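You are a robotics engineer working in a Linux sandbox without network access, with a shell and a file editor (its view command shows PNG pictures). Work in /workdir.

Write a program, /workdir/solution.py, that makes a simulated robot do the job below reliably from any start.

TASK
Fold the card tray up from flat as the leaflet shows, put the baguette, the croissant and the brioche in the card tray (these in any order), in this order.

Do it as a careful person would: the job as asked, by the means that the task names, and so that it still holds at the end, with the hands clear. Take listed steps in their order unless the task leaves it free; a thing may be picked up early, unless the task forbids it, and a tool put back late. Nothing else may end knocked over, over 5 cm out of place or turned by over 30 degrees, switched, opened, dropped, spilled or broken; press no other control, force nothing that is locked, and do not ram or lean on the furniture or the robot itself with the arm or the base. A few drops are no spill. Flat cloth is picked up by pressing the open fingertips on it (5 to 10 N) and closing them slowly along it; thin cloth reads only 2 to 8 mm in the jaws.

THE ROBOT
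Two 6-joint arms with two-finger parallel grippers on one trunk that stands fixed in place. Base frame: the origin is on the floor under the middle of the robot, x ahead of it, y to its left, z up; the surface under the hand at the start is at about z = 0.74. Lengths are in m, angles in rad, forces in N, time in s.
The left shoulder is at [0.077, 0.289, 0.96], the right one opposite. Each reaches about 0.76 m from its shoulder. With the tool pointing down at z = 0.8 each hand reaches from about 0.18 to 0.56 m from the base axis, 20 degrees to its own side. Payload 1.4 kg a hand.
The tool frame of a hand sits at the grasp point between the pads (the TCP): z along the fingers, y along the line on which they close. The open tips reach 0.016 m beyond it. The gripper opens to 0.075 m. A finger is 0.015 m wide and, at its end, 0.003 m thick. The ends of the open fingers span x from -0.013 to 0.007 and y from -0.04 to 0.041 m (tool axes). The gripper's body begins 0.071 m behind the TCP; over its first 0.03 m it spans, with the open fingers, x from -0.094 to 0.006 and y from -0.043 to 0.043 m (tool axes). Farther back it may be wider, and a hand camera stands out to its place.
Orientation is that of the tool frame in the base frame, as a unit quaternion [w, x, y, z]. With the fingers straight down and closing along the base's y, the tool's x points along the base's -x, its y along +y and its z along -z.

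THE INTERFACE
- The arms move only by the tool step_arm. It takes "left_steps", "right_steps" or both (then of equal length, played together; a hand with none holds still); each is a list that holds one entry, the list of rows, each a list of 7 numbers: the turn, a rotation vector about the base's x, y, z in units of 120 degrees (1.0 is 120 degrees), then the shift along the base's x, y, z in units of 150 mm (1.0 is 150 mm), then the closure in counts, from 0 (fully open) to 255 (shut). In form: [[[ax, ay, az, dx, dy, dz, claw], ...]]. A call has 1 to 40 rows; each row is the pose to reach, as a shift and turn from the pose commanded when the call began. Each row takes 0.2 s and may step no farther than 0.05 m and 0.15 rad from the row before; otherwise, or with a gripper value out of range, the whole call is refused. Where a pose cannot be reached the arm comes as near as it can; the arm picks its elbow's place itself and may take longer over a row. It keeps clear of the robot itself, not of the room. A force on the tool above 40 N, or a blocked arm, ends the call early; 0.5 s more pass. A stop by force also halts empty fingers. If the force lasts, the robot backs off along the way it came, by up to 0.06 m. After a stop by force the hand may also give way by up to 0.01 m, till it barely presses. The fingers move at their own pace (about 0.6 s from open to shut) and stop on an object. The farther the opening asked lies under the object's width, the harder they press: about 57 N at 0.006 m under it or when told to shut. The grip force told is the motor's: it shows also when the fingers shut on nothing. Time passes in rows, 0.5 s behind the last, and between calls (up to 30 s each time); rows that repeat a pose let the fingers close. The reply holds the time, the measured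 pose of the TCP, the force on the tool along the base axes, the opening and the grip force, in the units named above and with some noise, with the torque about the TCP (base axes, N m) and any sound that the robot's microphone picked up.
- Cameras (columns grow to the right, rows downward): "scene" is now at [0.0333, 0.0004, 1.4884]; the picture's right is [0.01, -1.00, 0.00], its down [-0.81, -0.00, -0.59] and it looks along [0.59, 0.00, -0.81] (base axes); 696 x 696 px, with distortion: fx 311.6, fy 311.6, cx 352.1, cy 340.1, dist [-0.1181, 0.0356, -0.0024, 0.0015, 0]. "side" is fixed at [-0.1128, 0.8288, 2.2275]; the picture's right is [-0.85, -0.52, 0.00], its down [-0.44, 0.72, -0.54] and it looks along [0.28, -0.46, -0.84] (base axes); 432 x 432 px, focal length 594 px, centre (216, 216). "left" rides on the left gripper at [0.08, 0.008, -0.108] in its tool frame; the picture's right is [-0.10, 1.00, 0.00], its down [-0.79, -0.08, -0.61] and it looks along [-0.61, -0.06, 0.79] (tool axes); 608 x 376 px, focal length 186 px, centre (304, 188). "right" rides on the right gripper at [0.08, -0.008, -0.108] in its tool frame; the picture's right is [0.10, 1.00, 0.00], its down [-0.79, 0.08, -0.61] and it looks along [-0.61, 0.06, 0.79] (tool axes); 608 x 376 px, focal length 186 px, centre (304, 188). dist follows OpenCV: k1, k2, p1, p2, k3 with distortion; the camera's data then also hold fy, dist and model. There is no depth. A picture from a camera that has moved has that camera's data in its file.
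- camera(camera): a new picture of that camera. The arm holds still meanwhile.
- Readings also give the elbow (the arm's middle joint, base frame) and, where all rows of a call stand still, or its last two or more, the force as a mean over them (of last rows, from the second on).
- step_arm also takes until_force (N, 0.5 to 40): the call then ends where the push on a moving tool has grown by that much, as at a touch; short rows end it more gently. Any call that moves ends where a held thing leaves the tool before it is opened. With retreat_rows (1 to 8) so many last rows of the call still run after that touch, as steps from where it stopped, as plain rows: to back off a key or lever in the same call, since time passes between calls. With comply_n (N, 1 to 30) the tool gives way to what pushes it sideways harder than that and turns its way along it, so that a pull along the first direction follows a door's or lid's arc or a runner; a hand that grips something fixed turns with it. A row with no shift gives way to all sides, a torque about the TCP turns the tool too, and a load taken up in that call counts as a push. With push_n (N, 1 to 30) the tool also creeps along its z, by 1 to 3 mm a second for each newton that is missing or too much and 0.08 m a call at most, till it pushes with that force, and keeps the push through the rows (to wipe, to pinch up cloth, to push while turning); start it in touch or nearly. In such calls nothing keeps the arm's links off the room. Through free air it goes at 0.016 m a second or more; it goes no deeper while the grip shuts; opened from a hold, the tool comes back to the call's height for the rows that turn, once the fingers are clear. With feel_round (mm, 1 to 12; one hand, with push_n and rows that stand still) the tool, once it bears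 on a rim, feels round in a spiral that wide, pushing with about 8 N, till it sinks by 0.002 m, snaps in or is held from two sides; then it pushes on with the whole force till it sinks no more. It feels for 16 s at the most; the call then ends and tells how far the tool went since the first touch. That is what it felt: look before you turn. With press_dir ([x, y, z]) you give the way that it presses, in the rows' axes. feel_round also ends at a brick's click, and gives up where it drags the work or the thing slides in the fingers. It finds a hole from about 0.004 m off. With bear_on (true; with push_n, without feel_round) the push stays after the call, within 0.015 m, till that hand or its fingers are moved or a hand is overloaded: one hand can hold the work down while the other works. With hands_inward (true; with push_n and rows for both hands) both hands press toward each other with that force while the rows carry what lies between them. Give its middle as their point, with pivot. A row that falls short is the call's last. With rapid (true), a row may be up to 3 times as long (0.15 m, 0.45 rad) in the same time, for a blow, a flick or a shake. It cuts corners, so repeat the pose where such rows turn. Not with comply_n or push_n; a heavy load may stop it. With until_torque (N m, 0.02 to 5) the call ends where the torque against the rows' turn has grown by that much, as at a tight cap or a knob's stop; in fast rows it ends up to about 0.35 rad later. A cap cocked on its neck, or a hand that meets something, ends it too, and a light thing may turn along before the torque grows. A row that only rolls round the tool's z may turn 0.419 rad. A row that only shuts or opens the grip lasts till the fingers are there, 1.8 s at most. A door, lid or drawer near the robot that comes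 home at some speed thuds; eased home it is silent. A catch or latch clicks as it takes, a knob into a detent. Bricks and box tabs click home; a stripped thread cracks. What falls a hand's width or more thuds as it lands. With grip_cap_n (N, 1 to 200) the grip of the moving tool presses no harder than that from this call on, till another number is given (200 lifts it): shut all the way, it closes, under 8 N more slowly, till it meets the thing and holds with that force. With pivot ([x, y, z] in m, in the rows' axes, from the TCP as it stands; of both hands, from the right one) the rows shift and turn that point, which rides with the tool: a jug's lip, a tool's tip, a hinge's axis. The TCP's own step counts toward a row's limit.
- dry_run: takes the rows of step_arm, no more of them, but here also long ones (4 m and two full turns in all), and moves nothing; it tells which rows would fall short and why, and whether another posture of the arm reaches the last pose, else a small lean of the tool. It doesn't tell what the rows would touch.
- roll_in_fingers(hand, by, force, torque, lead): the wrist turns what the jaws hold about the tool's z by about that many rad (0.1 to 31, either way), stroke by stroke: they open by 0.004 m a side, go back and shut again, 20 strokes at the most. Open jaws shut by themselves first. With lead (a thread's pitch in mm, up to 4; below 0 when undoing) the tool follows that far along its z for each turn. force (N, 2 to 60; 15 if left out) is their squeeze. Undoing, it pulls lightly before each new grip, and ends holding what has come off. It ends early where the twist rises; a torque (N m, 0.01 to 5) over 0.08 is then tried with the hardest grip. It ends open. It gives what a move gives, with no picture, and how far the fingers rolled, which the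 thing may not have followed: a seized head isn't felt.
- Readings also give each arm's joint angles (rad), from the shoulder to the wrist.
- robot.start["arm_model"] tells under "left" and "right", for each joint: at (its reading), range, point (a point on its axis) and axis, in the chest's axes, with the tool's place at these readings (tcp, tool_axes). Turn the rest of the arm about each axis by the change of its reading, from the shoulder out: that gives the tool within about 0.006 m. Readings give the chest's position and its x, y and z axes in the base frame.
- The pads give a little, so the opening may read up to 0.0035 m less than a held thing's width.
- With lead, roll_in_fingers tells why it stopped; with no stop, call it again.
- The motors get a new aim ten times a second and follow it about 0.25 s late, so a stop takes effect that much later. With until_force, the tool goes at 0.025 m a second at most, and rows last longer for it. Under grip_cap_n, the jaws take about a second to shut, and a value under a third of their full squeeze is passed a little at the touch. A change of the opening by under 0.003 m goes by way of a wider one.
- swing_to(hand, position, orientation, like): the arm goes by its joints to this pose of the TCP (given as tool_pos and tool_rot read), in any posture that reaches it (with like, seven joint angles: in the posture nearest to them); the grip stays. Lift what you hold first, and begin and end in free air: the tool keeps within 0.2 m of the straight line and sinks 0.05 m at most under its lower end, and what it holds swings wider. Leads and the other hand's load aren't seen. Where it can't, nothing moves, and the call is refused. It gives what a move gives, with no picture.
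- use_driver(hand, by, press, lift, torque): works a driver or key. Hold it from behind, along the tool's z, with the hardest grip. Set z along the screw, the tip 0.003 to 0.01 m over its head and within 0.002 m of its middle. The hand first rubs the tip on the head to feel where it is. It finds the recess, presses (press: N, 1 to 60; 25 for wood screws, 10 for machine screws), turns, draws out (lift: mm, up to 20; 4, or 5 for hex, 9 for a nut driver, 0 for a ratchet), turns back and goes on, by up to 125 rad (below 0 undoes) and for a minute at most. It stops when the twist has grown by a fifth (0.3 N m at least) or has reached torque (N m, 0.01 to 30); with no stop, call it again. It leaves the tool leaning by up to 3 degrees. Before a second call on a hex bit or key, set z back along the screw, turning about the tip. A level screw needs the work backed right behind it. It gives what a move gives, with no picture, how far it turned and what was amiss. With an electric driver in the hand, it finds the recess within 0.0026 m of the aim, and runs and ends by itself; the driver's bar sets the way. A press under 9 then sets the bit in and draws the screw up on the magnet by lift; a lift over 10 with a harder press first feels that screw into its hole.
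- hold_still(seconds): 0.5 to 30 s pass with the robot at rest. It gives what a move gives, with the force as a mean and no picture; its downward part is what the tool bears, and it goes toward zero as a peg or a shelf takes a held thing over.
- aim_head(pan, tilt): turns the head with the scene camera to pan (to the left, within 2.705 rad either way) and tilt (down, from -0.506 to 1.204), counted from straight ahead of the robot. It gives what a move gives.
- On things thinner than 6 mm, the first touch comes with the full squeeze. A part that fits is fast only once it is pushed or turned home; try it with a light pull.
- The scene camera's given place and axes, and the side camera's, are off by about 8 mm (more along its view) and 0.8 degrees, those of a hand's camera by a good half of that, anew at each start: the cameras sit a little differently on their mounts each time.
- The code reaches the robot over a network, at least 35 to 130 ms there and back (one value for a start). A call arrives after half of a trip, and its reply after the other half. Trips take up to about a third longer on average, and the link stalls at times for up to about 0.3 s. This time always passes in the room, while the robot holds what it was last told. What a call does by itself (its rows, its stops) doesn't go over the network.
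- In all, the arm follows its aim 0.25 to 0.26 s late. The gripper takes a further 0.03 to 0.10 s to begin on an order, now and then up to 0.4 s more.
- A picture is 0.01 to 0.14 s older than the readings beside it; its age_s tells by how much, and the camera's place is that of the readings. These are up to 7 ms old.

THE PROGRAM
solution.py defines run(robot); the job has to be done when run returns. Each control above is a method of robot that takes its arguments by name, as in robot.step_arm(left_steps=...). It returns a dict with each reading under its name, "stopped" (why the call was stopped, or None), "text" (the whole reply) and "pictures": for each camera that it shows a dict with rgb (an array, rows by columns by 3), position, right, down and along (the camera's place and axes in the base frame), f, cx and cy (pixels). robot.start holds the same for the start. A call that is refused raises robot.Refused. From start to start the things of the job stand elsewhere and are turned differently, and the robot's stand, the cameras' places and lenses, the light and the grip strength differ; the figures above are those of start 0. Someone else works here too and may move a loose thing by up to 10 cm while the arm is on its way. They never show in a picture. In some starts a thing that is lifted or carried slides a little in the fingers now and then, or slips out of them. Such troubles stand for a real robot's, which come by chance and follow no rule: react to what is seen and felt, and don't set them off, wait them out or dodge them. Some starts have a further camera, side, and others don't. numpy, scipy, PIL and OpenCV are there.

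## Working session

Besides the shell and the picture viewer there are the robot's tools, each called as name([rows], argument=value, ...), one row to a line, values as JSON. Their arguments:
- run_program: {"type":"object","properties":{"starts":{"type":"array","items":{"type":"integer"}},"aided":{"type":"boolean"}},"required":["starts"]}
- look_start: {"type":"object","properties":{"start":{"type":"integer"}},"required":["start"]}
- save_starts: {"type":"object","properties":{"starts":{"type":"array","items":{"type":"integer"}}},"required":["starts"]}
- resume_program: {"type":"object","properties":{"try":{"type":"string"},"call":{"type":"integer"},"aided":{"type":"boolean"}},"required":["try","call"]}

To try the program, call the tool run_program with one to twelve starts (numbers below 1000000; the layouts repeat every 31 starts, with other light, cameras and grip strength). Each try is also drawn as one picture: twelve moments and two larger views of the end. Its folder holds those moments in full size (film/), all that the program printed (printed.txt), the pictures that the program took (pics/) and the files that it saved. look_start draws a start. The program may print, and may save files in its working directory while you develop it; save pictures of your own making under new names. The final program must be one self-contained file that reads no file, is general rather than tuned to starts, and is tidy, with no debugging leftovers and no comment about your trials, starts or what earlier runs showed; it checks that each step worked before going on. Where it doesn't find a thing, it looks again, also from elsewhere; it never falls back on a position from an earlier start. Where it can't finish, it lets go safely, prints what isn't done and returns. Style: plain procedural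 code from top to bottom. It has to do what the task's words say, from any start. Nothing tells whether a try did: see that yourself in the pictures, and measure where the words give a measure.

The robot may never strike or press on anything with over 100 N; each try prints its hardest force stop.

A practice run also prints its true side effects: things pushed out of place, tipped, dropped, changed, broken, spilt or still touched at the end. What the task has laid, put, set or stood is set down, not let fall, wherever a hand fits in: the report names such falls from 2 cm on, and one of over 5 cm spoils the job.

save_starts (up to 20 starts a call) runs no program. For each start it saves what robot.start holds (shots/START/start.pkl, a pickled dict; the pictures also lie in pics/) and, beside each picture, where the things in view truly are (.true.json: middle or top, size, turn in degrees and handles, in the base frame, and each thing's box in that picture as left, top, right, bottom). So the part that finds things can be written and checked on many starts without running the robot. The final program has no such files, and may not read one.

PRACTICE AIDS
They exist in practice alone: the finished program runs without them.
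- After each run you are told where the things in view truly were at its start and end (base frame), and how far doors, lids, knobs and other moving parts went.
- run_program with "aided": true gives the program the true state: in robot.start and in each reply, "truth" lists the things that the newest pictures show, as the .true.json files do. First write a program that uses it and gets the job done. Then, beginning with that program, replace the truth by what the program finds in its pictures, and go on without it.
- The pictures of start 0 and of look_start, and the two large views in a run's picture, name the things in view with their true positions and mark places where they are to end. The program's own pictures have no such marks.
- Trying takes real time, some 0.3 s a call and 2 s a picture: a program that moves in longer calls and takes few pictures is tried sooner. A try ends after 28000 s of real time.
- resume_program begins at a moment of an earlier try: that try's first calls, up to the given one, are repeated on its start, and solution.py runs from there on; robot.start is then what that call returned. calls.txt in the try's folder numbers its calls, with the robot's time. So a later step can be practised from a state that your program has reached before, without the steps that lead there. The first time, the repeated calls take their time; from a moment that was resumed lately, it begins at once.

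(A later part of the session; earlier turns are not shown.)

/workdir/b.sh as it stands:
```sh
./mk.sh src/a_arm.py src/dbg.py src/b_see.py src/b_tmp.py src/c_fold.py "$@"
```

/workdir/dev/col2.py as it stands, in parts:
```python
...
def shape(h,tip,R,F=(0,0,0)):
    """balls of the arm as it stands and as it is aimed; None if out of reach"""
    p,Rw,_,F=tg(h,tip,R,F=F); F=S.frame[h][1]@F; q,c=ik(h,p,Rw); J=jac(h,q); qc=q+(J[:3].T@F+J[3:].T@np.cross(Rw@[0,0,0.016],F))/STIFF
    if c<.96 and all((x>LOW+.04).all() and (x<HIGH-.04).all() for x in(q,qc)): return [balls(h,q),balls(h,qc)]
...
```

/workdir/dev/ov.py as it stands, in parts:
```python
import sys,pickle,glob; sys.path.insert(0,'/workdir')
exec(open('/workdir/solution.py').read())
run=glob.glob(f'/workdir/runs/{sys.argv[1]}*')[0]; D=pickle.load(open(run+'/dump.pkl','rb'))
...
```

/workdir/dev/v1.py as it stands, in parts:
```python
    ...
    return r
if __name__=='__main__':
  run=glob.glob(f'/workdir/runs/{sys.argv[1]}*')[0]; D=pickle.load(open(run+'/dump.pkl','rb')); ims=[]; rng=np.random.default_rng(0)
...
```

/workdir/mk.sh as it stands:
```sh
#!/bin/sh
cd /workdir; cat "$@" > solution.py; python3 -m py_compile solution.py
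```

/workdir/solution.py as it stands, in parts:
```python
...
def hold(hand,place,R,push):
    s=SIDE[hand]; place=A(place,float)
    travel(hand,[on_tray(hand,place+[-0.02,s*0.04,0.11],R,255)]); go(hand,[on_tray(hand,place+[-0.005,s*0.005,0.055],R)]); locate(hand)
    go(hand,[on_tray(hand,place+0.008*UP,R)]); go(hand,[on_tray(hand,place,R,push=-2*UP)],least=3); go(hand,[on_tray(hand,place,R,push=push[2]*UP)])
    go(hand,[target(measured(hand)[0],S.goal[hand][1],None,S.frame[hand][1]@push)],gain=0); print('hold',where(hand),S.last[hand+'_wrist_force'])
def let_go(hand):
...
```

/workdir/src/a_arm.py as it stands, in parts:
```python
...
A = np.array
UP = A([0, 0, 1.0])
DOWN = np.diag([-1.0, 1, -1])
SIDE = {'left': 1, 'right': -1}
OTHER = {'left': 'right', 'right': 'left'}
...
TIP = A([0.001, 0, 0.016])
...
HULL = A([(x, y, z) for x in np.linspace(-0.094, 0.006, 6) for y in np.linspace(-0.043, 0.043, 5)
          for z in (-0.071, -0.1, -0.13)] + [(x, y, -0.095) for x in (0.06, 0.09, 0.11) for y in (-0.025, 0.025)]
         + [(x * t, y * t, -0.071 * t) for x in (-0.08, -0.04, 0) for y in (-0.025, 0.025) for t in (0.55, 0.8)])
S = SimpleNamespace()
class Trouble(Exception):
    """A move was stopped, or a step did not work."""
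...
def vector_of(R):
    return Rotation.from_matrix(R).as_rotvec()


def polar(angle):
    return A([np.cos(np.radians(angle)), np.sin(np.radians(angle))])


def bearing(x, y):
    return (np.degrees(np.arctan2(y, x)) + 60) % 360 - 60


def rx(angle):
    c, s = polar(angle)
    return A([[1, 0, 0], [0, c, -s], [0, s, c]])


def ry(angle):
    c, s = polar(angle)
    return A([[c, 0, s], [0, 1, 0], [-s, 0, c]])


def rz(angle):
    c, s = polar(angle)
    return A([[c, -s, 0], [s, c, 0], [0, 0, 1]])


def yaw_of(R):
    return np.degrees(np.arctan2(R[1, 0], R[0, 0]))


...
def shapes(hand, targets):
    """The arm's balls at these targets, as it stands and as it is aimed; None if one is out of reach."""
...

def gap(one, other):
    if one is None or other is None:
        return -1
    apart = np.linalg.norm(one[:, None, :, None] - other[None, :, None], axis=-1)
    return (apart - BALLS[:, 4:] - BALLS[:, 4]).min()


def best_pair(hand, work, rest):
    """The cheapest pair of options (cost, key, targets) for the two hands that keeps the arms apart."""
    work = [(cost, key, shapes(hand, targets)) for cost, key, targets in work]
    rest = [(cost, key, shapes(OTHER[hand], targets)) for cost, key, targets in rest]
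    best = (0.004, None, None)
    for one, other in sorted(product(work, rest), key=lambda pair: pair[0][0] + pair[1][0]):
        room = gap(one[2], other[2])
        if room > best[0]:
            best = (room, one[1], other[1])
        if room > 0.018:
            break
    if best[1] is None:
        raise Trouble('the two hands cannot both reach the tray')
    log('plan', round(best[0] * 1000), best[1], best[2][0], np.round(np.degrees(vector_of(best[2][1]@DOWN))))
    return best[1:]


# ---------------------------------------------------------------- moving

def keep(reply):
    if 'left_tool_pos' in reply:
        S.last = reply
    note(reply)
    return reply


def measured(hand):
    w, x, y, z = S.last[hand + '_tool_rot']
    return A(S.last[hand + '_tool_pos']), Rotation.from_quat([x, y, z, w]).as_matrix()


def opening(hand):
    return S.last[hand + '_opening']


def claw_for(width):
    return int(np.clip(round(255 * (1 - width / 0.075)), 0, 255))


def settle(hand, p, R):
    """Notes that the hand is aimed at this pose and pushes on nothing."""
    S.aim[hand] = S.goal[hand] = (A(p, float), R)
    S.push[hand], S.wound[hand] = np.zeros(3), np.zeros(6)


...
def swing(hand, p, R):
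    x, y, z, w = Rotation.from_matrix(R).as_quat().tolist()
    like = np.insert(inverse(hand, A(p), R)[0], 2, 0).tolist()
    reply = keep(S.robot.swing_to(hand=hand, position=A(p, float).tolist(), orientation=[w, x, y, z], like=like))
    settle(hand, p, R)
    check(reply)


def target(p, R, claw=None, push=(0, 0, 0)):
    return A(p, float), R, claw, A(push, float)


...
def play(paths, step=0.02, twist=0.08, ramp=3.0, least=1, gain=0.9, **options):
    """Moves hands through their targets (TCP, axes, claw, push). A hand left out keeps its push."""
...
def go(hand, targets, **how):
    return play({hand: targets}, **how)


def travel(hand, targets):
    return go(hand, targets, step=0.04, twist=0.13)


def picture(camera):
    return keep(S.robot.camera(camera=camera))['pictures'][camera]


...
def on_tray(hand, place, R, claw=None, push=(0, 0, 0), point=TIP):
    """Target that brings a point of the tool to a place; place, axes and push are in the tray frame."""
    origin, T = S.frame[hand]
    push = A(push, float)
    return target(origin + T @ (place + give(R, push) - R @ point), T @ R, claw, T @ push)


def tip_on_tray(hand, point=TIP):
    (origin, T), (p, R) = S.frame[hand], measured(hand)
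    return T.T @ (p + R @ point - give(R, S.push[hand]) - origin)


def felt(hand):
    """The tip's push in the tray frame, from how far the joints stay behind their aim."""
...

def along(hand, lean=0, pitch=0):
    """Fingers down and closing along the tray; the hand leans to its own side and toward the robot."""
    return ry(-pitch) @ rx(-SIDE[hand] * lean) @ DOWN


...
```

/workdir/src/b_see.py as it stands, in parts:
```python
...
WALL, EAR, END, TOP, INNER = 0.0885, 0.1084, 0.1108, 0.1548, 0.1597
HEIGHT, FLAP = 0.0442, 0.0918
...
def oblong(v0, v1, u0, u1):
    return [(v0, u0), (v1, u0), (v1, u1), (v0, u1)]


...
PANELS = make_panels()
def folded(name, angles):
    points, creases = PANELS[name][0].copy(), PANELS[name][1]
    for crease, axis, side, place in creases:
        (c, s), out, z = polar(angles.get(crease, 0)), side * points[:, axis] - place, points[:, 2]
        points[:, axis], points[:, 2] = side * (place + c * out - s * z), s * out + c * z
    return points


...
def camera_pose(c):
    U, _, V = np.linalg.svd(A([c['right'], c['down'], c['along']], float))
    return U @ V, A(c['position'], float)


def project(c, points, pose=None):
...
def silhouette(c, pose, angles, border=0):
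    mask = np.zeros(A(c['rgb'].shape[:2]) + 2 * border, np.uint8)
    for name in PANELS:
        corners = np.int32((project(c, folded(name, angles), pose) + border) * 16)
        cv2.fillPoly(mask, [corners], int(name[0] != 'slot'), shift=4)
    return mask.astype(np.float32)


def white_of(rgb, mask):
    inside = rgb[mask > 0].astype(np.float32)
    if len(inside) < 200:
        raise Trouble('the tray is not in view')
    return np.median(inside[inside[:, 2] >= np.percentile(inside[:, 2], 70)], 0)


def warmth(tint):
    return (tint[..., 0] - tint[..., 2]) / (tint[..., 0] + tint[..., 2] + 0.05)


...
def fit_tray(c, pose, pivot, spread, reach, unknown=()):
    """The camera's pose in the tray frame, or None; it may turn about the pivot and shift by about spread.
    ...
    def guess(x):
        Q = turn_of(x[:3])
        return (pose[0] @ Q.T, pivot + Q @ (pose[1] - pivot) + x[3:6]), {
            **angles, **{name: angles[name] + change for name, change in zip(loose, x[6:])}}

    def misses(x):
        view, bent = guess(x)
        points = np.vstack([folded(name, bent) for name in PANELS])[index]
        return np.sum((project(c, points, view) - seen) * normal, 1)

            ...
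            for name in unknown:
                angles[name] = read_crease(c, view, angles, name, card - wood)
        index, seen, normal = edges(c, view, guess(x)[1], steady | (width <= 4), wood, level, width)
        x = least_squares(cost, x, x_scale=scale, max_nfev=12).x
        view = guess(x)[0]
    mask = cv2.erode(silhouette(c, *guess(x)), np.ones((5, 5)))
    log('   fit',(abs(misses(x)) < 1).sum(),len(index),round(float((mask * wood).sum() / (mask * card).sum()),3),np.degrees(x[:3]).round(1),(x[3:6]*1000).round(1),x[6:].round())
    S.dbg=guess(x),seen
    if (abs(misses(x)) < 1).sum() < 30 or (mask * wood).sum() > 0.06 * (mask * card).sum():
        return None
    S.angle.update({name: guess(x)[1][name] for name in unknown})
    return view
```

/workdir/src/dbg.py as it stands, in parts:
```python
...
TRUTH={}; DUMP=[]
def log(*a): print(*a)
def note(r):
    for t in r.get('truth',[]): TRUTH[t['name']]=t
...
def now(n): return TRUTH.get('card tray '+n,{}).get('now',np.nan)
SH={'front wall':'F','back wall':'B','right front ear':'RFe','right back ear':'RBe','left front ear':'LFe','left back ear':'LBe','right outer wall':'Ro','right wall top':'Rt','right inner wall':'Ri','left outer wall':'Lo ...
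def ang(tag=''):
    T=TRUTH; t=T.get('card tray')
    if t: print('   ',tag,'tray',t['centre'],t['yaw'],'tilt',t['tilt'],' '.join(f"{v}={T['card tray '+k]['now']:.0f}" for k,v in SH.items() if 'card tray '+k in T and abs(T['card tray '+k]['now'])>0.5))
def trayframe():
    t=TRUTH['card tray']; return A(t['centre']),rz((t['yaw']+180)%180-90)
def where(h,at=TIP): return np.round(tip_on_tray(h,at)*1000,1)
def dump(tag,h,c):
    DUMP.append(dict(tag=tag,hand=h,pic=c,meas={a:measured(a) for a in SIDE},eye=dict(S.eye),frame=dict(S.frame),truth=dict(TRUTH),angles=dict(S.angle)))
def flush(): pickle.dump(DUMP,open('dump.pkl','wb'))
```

```bash
cd /workdir; python3 - <<'E'
s=open('src/a_arm.py').read()
a=s.index('def best_pair('); b=s.index('# ---------------------------------------------------------------- moving')
s=s[:a]+'''def plan(hand, rest, *works):
    """Picks an option (cost, key, targets) for the other hand and for each of this hand's works, arms apart."""
    def reachable(arm, options):
        found = [(cost, key, shapes(arm, targets)) for cost, key, targets in options]
        return [option for option in found if option[2] is not None]

    def worth(option, other):
        room = gap(option[2], other[2])
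        return -option[0] - 100 * max(0.018 - room, 0) if room > 0.004 else -np.inf

    works, best = [reachable(hand, work) for work in works], (-np.inf,)
    for other in reachable(OTHER[hand], rest) if all(works) else ():
        picks = [max(((worth(option, other), option[1]) for option in work), key=lambda pick: pick[0]) for work in works]
        total = sum(pick[0] for pick in picks) - other[0]
        if total > best[0]:
            best = (total, other[1], *(pick[1] for pick in picks))
    if len(best) == 1:
        raise Trouble('the two hands cannot both reach the tray')
    log('plan', round(best[0],2), best[1][0], np.round(np.degrees(vector_of(best[1][1]@DOWN))), [b if np.isscalar(b) else np.round(np.degrees(vector_of(b@DOWN))) if np.shape(b[0])==(3,) and len(b)==3 else b[0] for b in best[2:]])
    return best[1:]


'''+s[b:]
s=s.replace('''def gap(one, other):
    if one is None or other is None:
        return -1
''','''def gap(one, other):
''')
a=s.index('def along(')
s=s[:a]+'''def pointing(hand, lean=0, pitch=0, yaw=0):
    """Fingers down and closing along the tray (yaw 90: across it), leaning to the hand's side and to the robot."""
    return ry(-pitch) @ rx(-SIDE[hand] * lean) @ rz(-SIDE[hand] * yaw) @ DOWN


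'''
open('src/a_arm.py','w').write(s)
E
cat > src/b_loc.py <<'E'


def apex(rgb, guess):
    """The pixel at the end of a dark finger that points up in the picture."""
    x, y = int(guess[0]) - 25, int(guess[1]) - 25
    patch = cv2.resize(rgb[y:y + 55, x:x + 50].max(2).astype(np.float32), None, fx=6, fy=6, interpolation=cv2.INTER_CUBIC)
    dark = patch < (np.percentile(patch[-40:], 10) + np.percentile(patch[:90], 50)) / 2
    labels = cv2.connectedComponents(dark.astype(np.uint8))[1]
    rows, columns = np.nonzero(labels == np.bincount(labels[-3], dark[-3]).argmax())
    return A([x, y]) + (A([columns[rows < rows.min() + 9].mean(), rows.min()]) + 0.5) / 6 - 0.5


def calibrate(hand):
    """Finds where the camera sits on the hand from the open fingertips in its pictures."""
    (p, R), shots = S.goal[hand], []
    for offset in (0.014, -0.014, 0):
        go(hand, [target(p + [0, offset, 0], R, 0)], least=3)
        shots.append(picture(hand))
    c, brightest = shots[-1], np.max([shot['rgb'] for shot in shots], 0)
    (p, R), (axes, place) = measured(hand), camera_pose(c)
    axes, place = axes @ R, R.T @ (place - p)
    tips = A([[0.006, side * (opening(hand) / 2 + 0.002), 0.016] for side in (-1, 1)])
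    seen = A([apex(brightest, guess) for guess in project(c, tips, (axes, place))])
    shift = least_squares(lambda x: (project(c, tips, (axes, place + x)) - seen).ravel(), np.zeros(3), x_scale=0.001).x
    log('calib', hand, shift)
    S.eye[hand] = axes, place + shift * (np.linalg.norm(shift) < 0.012)


def locate(hand, unknown=()):
    """Finds the tray, as this hand must reckon it, with the hand's camera."""
    c = picture(hand)
    dump('locate', hand, c)
    (p, R), (axes, place), (origin, T) = measured(hand), S.eye[hand], S.frame[hand]
    axes, place = axes @ R.T, p + R @ place
    view = fit_tray(c, (axes @ T, T.T @ (place - origin)), T.T @ (p - origin), [0.04] * 3 + [0.01] * 3, 40, unknown)
    if view is None:
        raise Trouble('the tray is not where it was')
    T = axes.T @ view[0]
    S.frame[hand] = place - T @ view[1], T
    log('  locate', hand, S.frame[hand][0], np.degrees(vector_of(T)).round(1), {n: round(S.angle[n]) for n in unknown})


# ---------------------------------------------------------------- the table from the head camera

TABLE, CELL, CORNER, CELLS = 0.74, 0.0025, A([1.0, 0.8]), (360, 600)
BOARD = A(oblong(-0.12, 0.12, -0.105, 0.105))


def spot(cell):
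    return CORNER - A(cell) * CELL


def top_view(c, z):
    """The picture laid on the level z: rows run toward the robot, columns to its right."""
    places = spot(np.moveaxis(np.indices(CELLS), 0, -1))
    pixels = project(c, np.insert(places, 2, z, axis=2)).astype(np.float32)
    return cv2.remap(c['rgb'], pixels[..., 0], pixels[..., 1], cv2.INTER_LINEAR).astype(np.float32)


def turned(polygon, yaw):
    return polygon @ rz(yaw)[:2, :2].T


def disk(radius):
    return cv2.getStructuringElement(cv2.MORPH_ELLIPSE, (2 * radius + 1, 2 * radius + 1))


def footprint():
    """The tray's outline from above, as far as it is folded now."""
    return cv2.convexHull(np.float32(np.vstack([folded(name, S.angle)[:, :2] for name in PANELS])))[:, 0]


def search(value, polygon, yaws, rim):
    """Score, place and turn at which the value just inside the polygon most exceeds that just outside."""
    half, best = int(np.linalg.norm(polygon, axis=1).max() / CELL) + rim + 2, (-np.inf,)
    for yaw in yaws:
        inside = np.zeros((2 * half + 1, 2 * half + 1), np.uint8)
        cv2.fillPoly(inside, [np.int32((half - turned(polygon, yaw)[:, ::-1] / CELL) * 16)], 1, shift=4)
        inner, outer = inside - cv2.erode(inside, disk(rim)), cv2.dilate(inside, disk(rim)) - inside
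        score = cv2.filter2D(value, -1, inner / inner.sum() - outer / outer.sum(), borderType=cv2.BORDER_REPLICATE)
        if score.max() > best[0]:
            best = float(score.max()), spot(np.unravel_index(score.argmax(), CELLS)), yaw
    return best


def find_shape(value, polygon):
    yaw = search(value, polygon, range(-90, 90, 6), 5)[2]
    return search(value, polygon, range(yaw - 5, yaw + 6), 3)


def park(hand):
    p, R = S.goal[hand]
    place = A([0.2, SIDE[hand] * 0.5, 0.92])
    if np.linalg.norm(p - place) > 0.01:
        travel(hand, [target([*p[:2], max(p[2], 0.88)], R), target(place, rz(SIDE[hand] * 30) @ DOWN)])


def survey():
    """Finds the tray, the table's front edge and the bread board, with both hands out of the way."""
    for hand in SIDE:
        park(hand)
    for pan, tilt in ((0, 0), (0.25, 0.1), (-0.25, -0.1), (0, 0.2)):
        if pan or tilt or S.head_turned:
            keep(S.robot.aim_head(pan=pan, tilt=0.94 + tilt))
            S.head_turned = bool(pan or tilt)
        c = picture('scene')
        dump('scene', None, c)
        c['position'] = A(c['position']) + S.bias
        top, (axes, place) = top_view(c, TABLE), camera_pose(c)
        pale = np.clip(np.log((top[..., 2] + 8) / (np.median(top[100:280, 150:450, 2]) + 8)), 0, 0.7)
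        _, origin, yaw = find_shape(pale * (warmth(top) < np.percentile(warmth(top[100:280, 150:450]), 60) - 0.08), footprint())
        origin, T = np.r_[origin, TABLE], rz(yaw)
        view = fit_tray(c, (axes @ T, T.T @ (place - origin)), np.zeros(3), [0.002, 0.002, 0.1, 0.03, 0.03, 0.008], 16)
        if view is not None:
            break
    else:
        raise Trouble('the tray is not to be seen')
    T = axes.T @ view[0]
    origin = place - T @ view[1]
    c['position'] += UP * (TABLE + 0.001 - origin[2])
    S.tray = np.r_[origin[:2], TABLE + 0.001], rz(yaw_of(T))
    S.frame = {hand: S.tray for hand in SIDE}
    S.white = white_of(c['rgb'], silhouette(c, view, S.angle))
    wood = np.clip(warmth(top_view(c, TABLE) / S.white), 0, 0.3)[:, 170:470]
    S.edge = spot([np.sort(wood[220:-4] - wood[224:], 1)[:, 120:280].mean(1).argmax() + 221.5, 0])[0]
    top = top_view(c, TABLE + 0.012)
    red = np.log(top[..., 0] + 5)
    dark = np.clip(np.median(red[warmth(top / S.white) > 0.3]) - red, 0.1, 0.6)
    S.board = find_shape(np.float32(dark * (1 + (warmth(top / S.white) > 0.03))), BOARD)[1:]
    log('survey', S.tray[0], round(yaw_of(T), 1), 'edge', round(S.edge, 3), 'board', S.board); ang()
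    return c

E
cat > src/c_fold.py <<'E'

# ---------------------------------------------------------------- holding and shifting the tray

def brushes(hand, p, R):
    """Whether the gripper's body would touch the table or a panel that stands up."""
    origin, T = S.frame[hand]
    v, u, z = ((p + HULL @ R.T - origin) @ T).T
    hit = z < 0.012
    for k in (1, -1):
        if ('wall', k) in S.standing:
            hit |= (abs(k * v - 0.092) < 0.02) & (abs(u) < 0.2) & (z < 0.055)
        if ('ears', k) in S.standing:
            hit |= (abs(k * u - 0.108) < 0.018) & (abs(v) < 0.1) & (z < 0.055)
    return hit.any()


def holds(hand, places, push):
    """Options for pressing the tray down at one of the places (cost, place)."""
    options = []
    for (cost, place), lean, pitch in product(places, (15, 25, 35, 45, 53), (0, 15, 30)):
        place, R = A([*place, 0.001]), pointing(hand, lean, pitch)
        options.append((cost + abs(lean - 30) / 100 + pitch / 60, (place, R, A(push, float)),
                        [on_tray(hand, place, R, push=push), on_tray(hand, place + 0.055 * UP, R)]))
    return options


def hold(hand, place, R, push):
    travel(hand, [on_tray(hand, place + [-0.02, SIDE[hand] * 0.04, 0.11], R, 255)])
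    go(hand, [on_tray(hand, place + [-0.005, SIDE[hand] * 0.005, 0.06], R)])
    locate(hand)
    go(hand, [on_tray(hand, place + 0.008 * UP, R)])
    go(hand, [on_tray(hand, place, R, push=-2 * UP)], least=3)
    go(hand, [on_tray(hand, place, R, push=push[2] * UP)])
    go(hand, [target(measured(hand)[0], S.goal[hand][1], None, S.frame[hand][1] @ push)], gain=0)
    log('hold', where(hand), S.last[hand + '_wrist_force'])


def lift_off(hands):
    """Takes the push off the tips where they stand, then raises them."""
    for hand in hands:
        S.goal[hand] = measured(hand)[0], S.goal[hand][1]
    play({h: [target(*S.goal[h], push=-3 * UP), target(S.goal[h][0] + 0.012 * UP, S.goal[h][1])] for h in hands}, least=3)
    play({h: [target(S.goal[h][0] + 0.05 * UP, S.goal[h][1])] for h in hands})


def aside(hand):
    (p, R), origin, side = S.goal[hand], S.frame[hand][0], SIDE[hand]
    y = side * max(side * origin[1] + 0.22, 0.06)
    if side * (p[1] - y) < -0.01:
        travel(hand, [target([*p[:2], max(p[2], 0.87)], R), target([min(origin[0], 0.36), y, 0.88], R)])
    elif p[2] < 0.86:
        travel(hand, [target([*p[:2], 0.88], R)])


def tray_now():
    """Middle and turn of the tray, between what the hands last saw."""
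    return (np.mean([S.frame[hand][0][:2] for hand in SIDE], 0), np.mean([yaw_of(S.frame[hand][1]) for hand in SIDE]))


def drag_options(hand, way, turn, places):
    (origin, T), options = S.frame[hand], []
    for (cost, place), lean, pitch in product(places, (15, 30, 45), (10, 25, 40)):
        place, R = A([*place, 0.001]), pointing(hand, lean, pitch)
        tips = [origin + T @ place + 0.08 * UP, origin + T @ place, origin + way + rz(turn) @ T @ place]
        options.append((cost + lean / 60 + pitch / 60, (place, T.T @ R), [target(tip - R @ TIP, R) for tip in tips[:2]], tips[2], R))
    return options


def drag(way, turn):
    """Slides the tray over the table under the fingertips."""
    def options(hand, places):
        (origin, T), found = S.frame[hand], []
        for (cost, place), lean, pitch in product(places, (15, 30, 45), (10, 25, 40)):
            place, R = A([*place, 0.001]), pointing(hand, lean, pitch)
            tips = origin + T @ place + 0.08 * UP, origin + T @ place, origin + way + rz(turn) @ T @ place + 0.06 * UP
            found.append((cost + (lean + pitch) / 60, (place, T.T @ R), [target(tip - R @ TIP, R) for tip in tips]))
        return found

    def places(side):
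        across = (0.14, 0.18) if S.angle['outer', side] < 3 else (0.06,)
        return [(-v * 5 + u, (v, side * u)) for u in across for v in (0, -0.05)]

    try:
        grips = dict(zip(('right', 'left'), plan('left', options('right', places(-1)), options('left', places(1)))))
    except Trouble:
        alone = [option for option in options('left', [(0, (0, 0))]) if shapes('left', option[2]) is not None]
        if not alone:
            raise
        grips, turn = {'left': min(alone, key=lambda option: option[0])[1]}, 0
        aside('right')
    for hand, (place, R) in grips.items():
        aside(hand)
    for hand, (place, R) in grips.items():
        travel(hand, [on_tray(hand, place + 0.11 * UP, R, 255), on_tray(hand, place + 0.08 * UP, R)])
        if hand not in S.eye:
            calibrate(hand)
        locate(hand)
    play({hand: [on_tray(hand, place + 0.008 * UP, R, 255)] for hand, (place, R) in grips.items()})
    play({hand: [on_tray(hand, place, R, push=-6 * UP)] for hand, (place, R) in grips.items()}, ramp=1)
    paths, tips = {hand: [] for hand in grips}, {hand: tip_on_tray(hand) for hand in grips}
    for hand in SIDE:
        origin, T = S.frame[hand]
        for t in np.linspace(0, 1, 4 + int(np.linalg.norm(way) / 0.008 + abs(turn) / 3)):
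            S.frame[hand] = origin + t * way, rz(t * turn) @ T
            if hand in grips:
                move = way + (rz(turn * (t + 0.5)) - rz(turn * (t - 0.5))) @ T @ tips[hand]
                pull = S.frame[hand][1].T @ move * 4.5 / max(np.linalg.norm(move), 0.004)
                paths[hand].append(on_tray(hand, tips[hand], T.T @ rz(-t * turn) @ T @ grips[hand][1], push=pull - 6 * UP))
    play(paths, ramp=1.5)
    lift_off(grips)
    for hand in grips:
        locate(hand)
    if len(grips) == 1:
        S.frame['right'] = S.frame['left']


def shift(goal, yaw, slack):
    for _ in range(4):
        middle, turn = tray_now()
        log('shift', goal - middle, yaw - turn); ang()
        if (abs(goal - middle) < slack).all() and abs(yaw - turn) < 3:
            return
        drag(np.r_[goal - middle, 0], yaw - turn)


# ---------------------------------------------------------------- folding

def stroke(hand, axis, side, crease, sideways, R):
    """Helpers for working at a crease, in terms of the way out from it and the height."""
    out = np.eye(3)[axis] * side
    base = out * crease + np.eye(3)[1 - axis] * sideways
    inward = -np.sign(out @ R[:, 1])

    def aim(d, z, push_out=0, push_up=0, width=0, axes=R):
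        return on_tray(hand, base + d * out + z * UP, axes, claw_for(width), push_out * out + push_up * UP,
                       TIP + [0, inward * (width / 2 + 0.0025), 0])

    def tip():
        place = tip_on_tray(hand, TIP + [0, inward * (max(opening(hand), 0) / 2 + 0.0025), 0]) - base
        return A([place @ out, place[2]])

    def correct(d, z):
        origin, T = S.frame[hand]
        S.frame[hand] = origin + T @ (d * out + z * UP), T

    def st(tag): F=felt(hand); log('  ',tag,np.round(tip()*1000,1),A([F@out,F[2]]).round(1),round(opening(hand)*1000,1),angs())
    S.st=st
    return aim, tip, correct


def feel_table(hand, aim, tip, correct, d):
    go(hand, [aim(d, 0.006), aim(d, -0.001, 0, -4)], least=3, ramp=0.8)
    S.st('down')
    correct(0, tip()[1] + 0.001)


def meet_edge(hand, aim, tip, correct, edge, press):
    """Brings the tip sideways against a panel's edge at (d, z); whether it met the edge there."""
    d, z = edge
    go(hand, [aim(d + 0.016, z + 0.006)], least=3)
    go(hand, [aim(d + 0.011, z + 0.002, 0, -press / 2), aim(d + 0.005, z, -press / 2, -press), aim(d, z, -3, -press)], ramp=0.6, least=2)
    go(hand, [aim(d, z, -6.5, -min(press, 1))], ramp=1.2)
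    S.st('push')
    return -0.008 < tip()[0] - d < 0.008


def raise_wall(a, aim, tip, correct):
    """Pushes a long wall's edge toward its crease, so that friction holds it, and carries it up past upright."""
    def edge(angle, push_out, push_up):
        return aim(*(HEIGHT * polar(angle) - [0, below]), push_out, push_up)

    def carry(angle, extra):
        push = np.interp(angle, [25, 35, 55], [11.5, 10.5, 8])
        return edge(angle, -push, extra + max((7.5 - push * polar(angle)[1]) / polar(angle)[0], -1))

    def lift():
        go('left', [edge(start + angle, *push) for angle, *push in rise if start + angle < 40])
        extra, last = 0, 0
        for _ in range(9):
            S.st('up')
            d, z = tip() + [0, below]
            angle = bearing(d, z)
            if np.hypot(d, z) < HEIGHT - 0.012 or angle > 100 and last < 35:
                return False
            if angle > 60:
                return True
            extra, last = extra + (angle < last + 5), angle
            go('left', [carry(angle + 6, extra), carry(angle + 12, extra)])

    start = S.angle['wall', a] if S.angle['wall', a] > 12 else 0
    below = 0.001 if a > 0 and not start else 0.009
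    rise = (1, -7.5, 0), (3, -9, 2), (7, -10.5, 3.5), (13, -11.5, 4.5), (20, -11.5, 4.5), (27, -11.5, 4.5)
    where_edge = HEIGHT * polar(start) - [0, below - 0.001]
    if below < 0.005:
        feel_table('left', aim, tip, correct, HEIGHT + 0.012)
        if meet_edge('left', aim, tip, correct, where_edge, 1):
            go('left', [edge(*step) for step in rise + ((30, -11.5, 4.5), (20, -8, 2), (10, -3, 0))] + [aim(HEIGHT + 0.012, 0.008)], ramp=6)
            S.st('ratchet')
    for attempt in range(4):
        if meet_edge('left', aim, tip, correct, where_edge, 1 + attempt * (below < 0.005)):
            correct(0.7 * (tip()[0] - where_edge[0] - 0.2 * below), 0)
            if lift():
                break
        go('left', [aim(tip()[0], 0.06), aim(HEIGHT + 0.016, 0.06)])
    else:
        raise Trouble('a long wall does not come up')
    go('left', [edge(75, -6.5, 0), edge(88, -6, -1)])
    for k in range(3):
        S.st('stand')
        if tip()[0] < -0.011:
            break
        go('left', [aim(-0.006 * (k + 1), 0.042 - below - 0.002 * k, -6, -1)])
    d, z = tip()
    S.goal['left'] = measured('left')[0], S.goal['left'][1]
    go('left', [aim(d + 0.008, z, -2.5, 0), aim(0.03, 0.05), aim(0.03, 0.065), aim(0.05, 0.06)])
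    S.angle['wall', a] = 55


def crease_wall(a, aim, tip):
    """Presses a leaning long wall far over and holds it there, so that it springs back to upright."""
    def face(angle, push, radius):
        return aim(*(radius * polar(angle) + 0.001 * polar(angle - 90)), *(push * polar(angle + 90)))

    go('left', [aim(0.05, 0.025)])
    go('left', [aim(0.033, 0.025), aim(0.022, 0.028, -1.5), aim(0.01, 0.033, -3), aim(0, 0.035, -4.3)], ramp=1.5)
    push, radius, last = 4.5, 0.034, 0
    for _ in range(14):
        S.st(round(push))
        angle = bearing(*tip())
        radius = np.clip(radius + 0.7 * (0.034 - np.hypot(*tip())), 0.024, 0.05)
        push, last = push + 2.5 * (angle < last + 6), angle
        if push > 15 or angle > 150:
            break
        go('left', [face(min(angle + 14, 148), push, radius)], ramp=1.5, least=2)
    keep(S.robot.hold_still(seconds=6))
    S.st('held')
    go('left', [face(*step, 0.032) for step in ((140, 4), (130, 2.5), (115, 1.5), (90, 0))] + [aim(0.018, 0.03), aim(0.018, 0.08)])
    S.angle['wall', a] = 85


def fold_wall(a):
    S.standing.add(('wall', a))
    work = []
    for lean, pitch, u in product((10, 20, 25), (0, 10), (0.07, 0.05, 0.03, 0.01)):
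        R = pointing('left', lean, pitch, 90)
        aim = stroke('left', 0, a, WALL, u, R)[0]
        work.append((u * 10 + abs(lean - 20) / 100 + pitch / 20, (u, R), [aim(*step) for step in (
            (0.055, 0.05), (0.04, 0.01, -11, 4), (0, 0.033, -7, 0), (-0.023, 0.023, -5, -5), (-0.025, 0.015, -6, -9))]))
    places = [(-u * 10 + v * 5, (-a * v, u)) for u in (0.01, -0.01, -0.03, -0.05) for v in (0.015, 0.035)]
    grip, (u, R) = plan('left', holds('right', places, (a * 5, 0, -19)), work)
    aside('left')
    hold('right', *grip)
    aim, tip, correct = stroke('left', 0, a, WALL, u, R)
    travel('left', [on_tray('left', A([a * 0.09, 0.18, 0.09]), R, 255)])
    locate('left')
    travel('left', [aim(0.05, 0.075)])
    if S.angle['wall', a] < 45:
        raise_wall(a, aim, tip, correct)
    crease_wall(a, aim, tip)
    aside('left')
    lift_off(['right'])
    locate('right', [('wall', a)] + [('ear', a, b) for b in (1, -1)]); ang()


def fold_ears(hand):
    """Sweeps the two ears at one end far round, so that they spring back to lie along the end."""
    b = SIDE[hand]

    def round_ear(a, angle, z=0.022):
        c, s = polar(angle)
        return A([a * (WALL + 0.003 - 0.052 * s), b * (EAR + 0.052 * c), z])

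    sides = [a for a in (1, -1) if S.angle['ear', a, b] < 70]
    starts = {a: min(S.angle['ear', a, b] - 40, 10) for a in sides}
    works = [[(lean / 30 + pitch / 40 + yaw / 60, R, [on_tray(hand, round_ear(a, angle, z), R) for angle, z in (
        (starts[a], 0.08), (starts[a], 0.022), (0, 0.022), (90, 0.08), (150, 0.022))])
              for lean, pitch, yaw in product((0, 10, 20), (0, 10, 20), (0, 40, 80)) for R in [pointing(hand, lean, pitch, yaw)]]
             for a in sides]
    grip, *axes = plan(hand, holds(OTHER[hand], [(abs(u - 0.03) * 8, (0, -b * u)) for u in (0, 0.03, 0.06)], (0, 0, -9)), *works)
    aside(hand)
    hold(OTHER[hand], *grip)
    for a, R in zip(sides, axes):
        travel(hand, [on_tray(hand, A([a * 0.04, b * 0.17, 0.09]), R, 255)])
        locate(hand)
        go(hand, [on_tray(hand, round_ear(a, starts[a], z), R) for z in (0.08, 0.022)])
        go(hand, [on_tray(hand, round_ear(a, angle), R, push=np.interp(angle, [-20, 0, 90], [0, -1, -0.5]) * np.r_[polar(angle) * [a, b], 0])
                  for angle in np.linspace(starts[a], 153, 14)])
        log('   ear', where(hand), angs())
        go(hand, [on_tray(hand, round_ear(a, angle), R) for angle in (135, 110, 85, 60)] + [on_tray(hand, round_ear(a, 60, 0.08), R)])
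        S.angle['ear', a, b] = 85
    S.standing.add(('ears', b))
    aside(hand)
    lift_off([OTHER[hand]])
    locate(OTHER[hand], [('ear', a, b) for a in sides]); ang()


def fold_end(hand):
    b = SIDE[hand]
    work = []
    for pitch, v in product((0, 10, 20, 30), (0.005,)):
        aim = stroke(hand, 1, b, END, v, pointing(hand, 0, pitch))[0]
        work.append((pitch / 40, pitch, [aim(0.11, 0.05), aim(0, 0.078, -7.5, 0, 0, pointing(hand, 10, pitch)),
                     aim(-0.033, 0.05, 0, -5, 0.055, pointing(hand, 15, pitch)), aim(-0.009, 0.013, 0, 0, 0.005)]))
    grip, pitch = plan(hand, holds(OTHER[hand], [(abs(u - 0.02) * 8, (0, -b * u)) for u in (0, 0.02, 0.04, 0.06)], (0, b * 3, -17)), work)
    aim, tip, correct = stroke(hand, 1, b, END, 0.005, pointing(hand, 0, pitch))
    aside(hand)
    hold(OTHER[hand], *grip)
    travel(hand, [aim(0.1, 0.11), aim(0.1, 0.05)])
    locate(hand)
    feel_table(hand, aim, tip, correct, FLAP + 0.012)
    for press in (2, 3, 4):
        if meet_edge(hand, aim, tip, correct, (FLAP, 0), press):
            break
        go(hand, [aim(tip()[0], 0.03), aim(FLAP + 0.016, 0.03)])
    else:
        raise Trouble('an end does not come up')
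    st = S.st
    def edge(a,fn,fz,e=0.001): return aim(*(FLAP*polar(a)-[0,e]),fn,fz)
    go(hand,[edge(*x) for x in((1,-6.5,0),(4,-7,1),(10,-7,2),(18,-7,1.5))]); st('18')
    go(hand,[edge(*x) for x in((27,-6,1),(37,-5,0),(50,-4,-0.5,0.004))]); st('50')
    go(hand,[edge(*x) for x in((63,-3,-1,0.008),(75,-2.5,-1,0.012))]); st('75')
    go(hand,[edge(88,-2,-1,0.014)]); st('88'); dump('flap',hand,picture(hand))
    def over(a,f,w,lean,r=0.033,x=-0.001): t=polar(a+90); return aim(*([x,0.044]+r*polar(a)+0.001*polar(a-90)),*(f*t),w,pointing(hand,lean,pitch))
    for x in ((95,3,0,5),(105,7,0,8),(125,6,0,10),(145,5,0.03,13),(170,4,0.055,15)): go(hand,[over(*x)],least=3); st(x[0])
    dump('flap',hand,picture(hand)); picture('scene')
    for x in ((185,6,0.05,15),(200,7,0.045,13)): go(hand,[over(*x)],least=3); st(x[0])
    dump('flap',hand,picture(hand))
    for d,z,w,lean in ((-0.033,0.027,0.033,10),(-0.028,0.021,0.027,7),(-0.02,0.016,0.018,4),(-0.013,0.014,0.011,1)):
        go(hand,[aim(d,z,0,-4 if w>0.02 else -2,w,pointing(hand,lean,pitch))],least=3); st(w)
    q=aim(-0.0085,0.013,0,0,0.007); go(hand,[(q[0],q[1],255,q[3])],least=4); st('shut'); dump('flap',hand,picture(hand))
    go(hand,[(q[0],q[1],claw_for(0.025),q[3])],least=3); st('open')
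    go(hand,[target(q[0]+0.07*UP,q[1])]); st('up'); aside(hand); lift_off([OTHER[hand]]); dump('locate',OTHER[hand],picture(OTHER[hand]))
    S.angle.update({(name, b): 90 for name in ('outer', 'top', 'inner')}); ang()


def begin(robot):
    S.robot, S.standing, S.bias, S.head_turned = robot, set(), np.zeros(3), False
    S.aim, S.goal, S.push, S.wound, S.claw, S.eye = {}, {}, {}, {}, {}, {}
    S.angle = {crease[0]: 0 for _, creases in PANELS.values() for crease in creases}
    keep(robot.start)
    for hand in SIDE:
        settle(hand, *measured(hand))
        S.claw[hand] = claw_for(opening(hand))


def run(robot):
    try: main(robot)
    except Trouble as e: print('TROUBLE',e)
    flush()
E
python3 - <<'E'
s=open('/workdir/src/c_fold.py').read()
a=s.index('def drag_options'); b=s.index('def drag(way')
open('/workdir/src/c_fold.py','w').write(s[:a]+s[b:])
s=open('/workdir/src/dbg.py').read()
s=s.replace("def trayframe():","""def angs():
    T=TRUTH; t=T.get('card tray')
    return t and ' '.join(f"{v}={T['card tray '+k]['now']:.0f}" for k,v in SH.items() if 'card tray '+k in T and abs(T['card tray '+k]['now']-S.__dict__.setdefault('said',{}).get(k,0))>1.2 and not S.said.update({k:T['card tray '+k]['now']}))
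def true_angles(T):
    g=lambda n:T.get('card tray '+n,{}).get('now',0); r={}
    for a,an in((1,'back'),(-1,'front')):
        r['wall',a]=g(an+' wall')
        for b,bn in((1,'left'),(-1,'right')):
            r['ear',a,b]=g(f'{bn} {an} ear'); r['outer',b]=g(bn+' outer wall'); r['top',b]=g(bn+' wall top'); r['inner',b]=g(bn+' inner wall')
    return r
def trayframe():""").replace("frame=dict(S.frame)","frame=dict(getattr(S,'frame',{}))").replace("def log(*a): print(*a)","def log(*a):\n    if not str(a[0]).startswith(('   crease','   fit')): print(*a)")
open('/workdir/src/dbg.py','w').write(s)
E
echo './mk.sh src/a_arm.py src/dbg.py src/b_see.py src/b_loc.py src/c_fold.py "$@"' > b.sh
cat > src/m_a.py <<'E'
def main(robot):
    begin(robot)
    for hand in SIDE: swing(hand, A([0.2, SIDE[hand] * 0.5, 0.92]), rz(SIDE[hand] * 30) @ DOWN)
    survey()
    shift(A([0.37,0.12]),0,0.008)
    fold_wall(-1); shift(A([0.40,0.11]),0,0.02); fold_wall(1); fold_ears('left'); fold_ears('right'); survey(); fold_end('right'); fold_end('left'); survey()
E
./b.sh src/m_a.py
cat > dev/fake.py <<'E'
# dry run of the motion code against a perfect arm: catches slips of the pen and planning failures
import sys,pickle; exec(open('/workdir/solution.py').read())
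class Fake:
    Refused=Exception
    def __init__(s): s.start=pickle.load(open('/workdir/shots/1/start.pkl','rb')); s.n=0; s.t=0
    def reply(s):
        r=dict(stopped=None,text=''); s.n+=1
        for h in SIDE:
            p,R=S.goal[h]; x,y,z,w=Rotation.from_matrix(R).as_quat(); r.update({h+'_tool_pos':p,h+'_tool_rot':[w,x,y,z],h+'_opening':0.075*(1-S.claw[h]/255),h+'_wrist_force':[0,0,0]})
        return r
    def step_arm(s,**k): s.t+=0.5+0.2*len([v for n,v in k.items() if 'steps' in n][0][0]); return s.reply()
    def swing_to(s,**k): return s.reply()
    def hold_still(s,**k): return s.reply()
    def aim_head(s,**k): return s.reply()
    def camera(s,camera): return dict(pictures={camera:dict(s.start['pictures'][camera])})
def locate(h,u=()): pass
def calibrate(h): S.eye[h]=0
def flush(): pass
def dump(*a): pass
_s=survey
def survey():
    if not hasattr(S,'frame'): _s()
    for h in SIDE: park(h)
if __name__=='__main__':
    f=Fake(); run(f); print(f.n,f.t)
E
time python3 dev/fake.py | grep -v "^   " 
```

```text
survey [0.566  0.4715 0.741 ] 24.2 edge 0.244 board (array([ 0.53  , -0.3525]), -59)
shift [-0.196  -0.3515] -24.156789792839255
shift [0. 0.] -24.156789792839255
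plan -1.11 [ 0.    -0.14   0.001] [ 13. -13. -23.] [array([0.   , 0.14 , 0.001])]
shift [0. 0.] 1.466233902632856e-15
plan -0.82 [0.035 0.01  0.001] [45.  0.  0.] [0.01]
hold [36.5 10.   1. ] [0, 0, 0]
shift [ 0.0294 -0.01  ] 1.466233902632856e-15
plan -1.11 [ 0.    -0.14   0.001] [ 15. -10.   1.] [array([0.   , 0.14 , 0.001])]
shift [0. 0.] 0.0
plan -0.97 [-0.035 -0.03   0.001] [45.  0.  0.] [0.03]
hold [-36.5 -30.    1. ] [0, 0, 0]
plan -0.18 [ 0.    -0.03   0.001] [25.  0.  0.] [array([0., 0., 0.]), array([0., 0., 0.])]
hold [  0. -30.   1.] [0, 0, 0]
plan -0.88 [0.    0.03  0.001] [-25.   0.   0.] [array([  0., -20.,   0.]), array([10.,  0.,  0.])]
hold [ 0. 30.  1.] [0, 0, 0]
plan -0.46 [0.    0.04  0.001] [-25. -15.  -3.] [0]
hold [ 0.1 40.8  0.8] [0, 0, 0]
plan -0.46 [ 0.    -0.04   0.001] [ 25. -15.   3.] [0]
hold [  0.1 -40.8   0.8] [0, 0, 0]
209 313.5000000000005
real	0m6.151s
user	0m5.883s
sys	0m0.249s
```

```bash
cd /workdir; python3 - <<'E'
s=open('src/b_see.py').read()
s=s.replace("if (abs(misses(x)) < 1).sum() < 30 or","if (abs(misses(x)) < 1).sum() < (120 if 'dist' in c else 40) or")
open('src/b_see.py','w').write(s)
s=open('src/b_loc.py').read()
s=s.replace("find_shape(pale * (warmth(top) < np.percentile(warmth(top[100:280, 150:450]), 60) - 0.08), footprint())","find_shape(pale, footprint())")
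open('src/b_loc.py','w').write(s)
E
./b.sh src/m_a.py
cat > dev/v3.py <<'E'
import sys,json,glob; sys.path.insert(0,'/workdir/dev')
exec(open('/workdir/solution.py').read())
def park(h): pass
def dump(*a): pass
def ang(): pass
def log(*a):
    if a[0]=='   fit': print(*a[1:4],end=' ')
class R:
    def aim_head(s,**k): raise Trouble('lost')
def one(c,T,angles):
    global picture
    picture=lambda n:dict(c); S.robot=R(); S.bias=np.zeros(3); S.head_turned=False; S.angle=angles; TRUTH.update(T)
    try: survey()
    except Trouble as e: print(e); return
    o,TT=trayframe(); b=T.get('wooden bread board')
    print(np.round((S.tray[0]-o)*1000)[:2],round(yaw_of(S.tray[1])-yaw_of(TT),1),'edge %.3f'%S.edge,S.board,b and (np.round((S.board[0]-b['centre'][:2])*1000),round((S.board[1]-b['yaw']+90)%180-90)))
if len(sys.argv)>1:
  for d in pickle.load(open(glob.glob(f'/workdir/runs/{sys.argv[1]}*')[0]+'/dump.pkl','rb')):
    if d['tag']=='scene': one(d['pic'],d['truth'],true_angles(d['truth']))
else:
  for s in range(31):
    T={}
    for f in glob.glob(f'shots/{s}/pics/*.true.json'):
        for t in json.load(open(f))['things']: T[t['name']]=t
    print(s,end=': '); one(pickle.load(open(f'shots/{s}/start.pkl','rb'))['pictures']['scene'],T,true_angles({}))
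E
python3 dev/v3.py 043; time python3 dev/v3.py
```

```text
626 725 0.003 [-16.   5.] -0.4 edge 0.236 (array([ 0.5175, -0.3425]), -58) (array([-24.,   8.]), 1)
449 497 0.001 [-11.   4.] -0.8 edge 0.239 (array([ 0.52 , -0.345]), -59) (array([-22.,   6.]), 0)
429 461 0.001 [-10.   4.] -1.1 edge 0.239 (array([ 0.52 , -0.345]), -59) (array([-22.,   6.]), 0)
0: 248 248 0.0 [ 0. 20.] -0.0 edge 0.251 (array([ 0.455 , -0.2125]), -11) (array([-10.,  21.]), -1)
1: 329 342 0.003 [-10.   4.] -0.8 edge 0.239 (array([ 0.52 , -0.345]), -60) None
2: 210 211 0.0 [ 1. -2.] 0.5 edge 0.254 (array([ 0.465, -0.24 ]), 59) (array([ 2., -2.]), 0)
3: 304 316 0.005 [ 9. -5.] 0.3 edge 0.259 (array([ 0.5275, -0.205 ]), 0) None
4: 263 263 0.0 [ 9. -0.] -0.1 edge 0.309 (array([ 0.4975, -0.17  ]), -56) None
5: 201 208 0.0 [ 12. -13.] -0.1 edge 0.359 (array([ 0.71, -0.27]), 16) None
6: 274 274 0.0 [  9. -15.] -0.9 edge 0.256 (array([ 0.485, -0.18 ]), 12) None
7: 309 317 0.0 [15.  2.] -0.8 edge 0.309 (array([ 0.4725, -0.22  ]), -14) (array([4., 4.]), -1)
8: 234 234 0.0 [-3.  2.] 0.2 edge 0.296 (array([ 0.5525, -0.32  ]), -14) None
9: 275 275 0.0 [-0. 10.] -0.2 edge 0.249 (array([ 0.445 , -0.1925]), 21) None
10: 292 292 0.0 [-1.  7.] 0.3 edge 0.251 (array([ 0.46, -0.24]), -35) None
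11: 303 312 0.001 [-8. -8.] -0.2 edge 0.194 (array([ 0.3675, -0.245 ]), 28) (array([-10.,  -8.]), 0)
12: 281 284 0.0 [14.  1.] -0.2 edge 0.264 (array([ 0.47  , -0.2125]), -69) (array([  1., -18.]), -90)
13: 284 284 0.0 [-16.  13.] 1.5 edge 0.236 (array([ 0.4075, -0.215 ]), 5) (array([-13.,  13.]), 2)
14: 279 285 0.0 [1. 0.] -1.1 edge 0.244 (array([ 0.42  , -0.2425]), 71) (array([-13.,   2.]), -2)
15: 230 235 0.001 [ 0. 15.] 0.7 edge 0.299 (array([ 0.555 , -0.3175]), -23) (array([-1., 23.]), 0)
16: 273 273 0.0 [ 4. -3.] 0.3 edge 0.304 (array([ 0.525 , -0.1975]), 73) None
17: 215 217 0.001 [ 0. -2.] -0.4 edge 0.249 (array([ 0.5375, -0.2675]), 17) (array([-11.,   0.]), 0)
18: 287 288 0.001 [13. -7.] -0.5 edge 0.259 (array([ 0.5475, -0.22  ]), 14) None
19: 252 253 0.001 [0. 6.] 0.1 edge 0.299 (array([ 0.4825, -0.33  ]), -49) None
20: 286 291 0.0 [0. 9.] 0.5 edge 0.201 (array([ 0.475 , -0.3025]), 84) (array([-19.,  -2.]), -89)
21: 313 331 0.001 [-7. 11.] 0.7 edge 0.244 (array([ 0.4825, -0.2275]), 3) (array([-8., 13.]), 0)
22: 244 246 0.0 [11. 16.] 1.0 edge 0.216 (array([ 0.4975, -0.3325]), -37) None
23: 283 284 0.0 [-4.  4.] -0.7 edge 0.339 (array([ 0.475 , -0.0575]), -82) (array([-14.,   3.]), 0)
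24: 276 283 0.0 [1. 7.] -0.4 edge 0.346 (array([ 0.545 , -0.2625]), -19) (array([-5., 11.]), 0)
25: 271 300 0.002 [5. 0.] -1.2 edge 0.204 (array([ 0.4325, -0.25  ]), 29) (array([-9.,  4.]), -2)
26: 274 275 0.0 [ 5. 12.] 0.9 edge 0.256 (array([ 0.455 , -0.3325]), -90) (array([ 4., 14.]), -1)
27: 222 222 0.0 [15. -4.] -0.7 edge 0.359 (array([ 0.545 , -0.0025]), 68) None
28: 267 269 0.0 [-9. 10.] -0.5 edge 0.284 (array([ 0.4975, -0.23  ]), 8) None
29: 277 283 0.002 [15.  7.] 0.8 edge 0.361 (array([ 0.5775, -0.1575]), 47) None
30: 337 345 0.0 [-7.  1.] 0.1 edge 0.244 (array([ 0.4425, -0.2875]), 46) None
real	0m44.332s
user	0m43.432s
sys	0m1.079s
```

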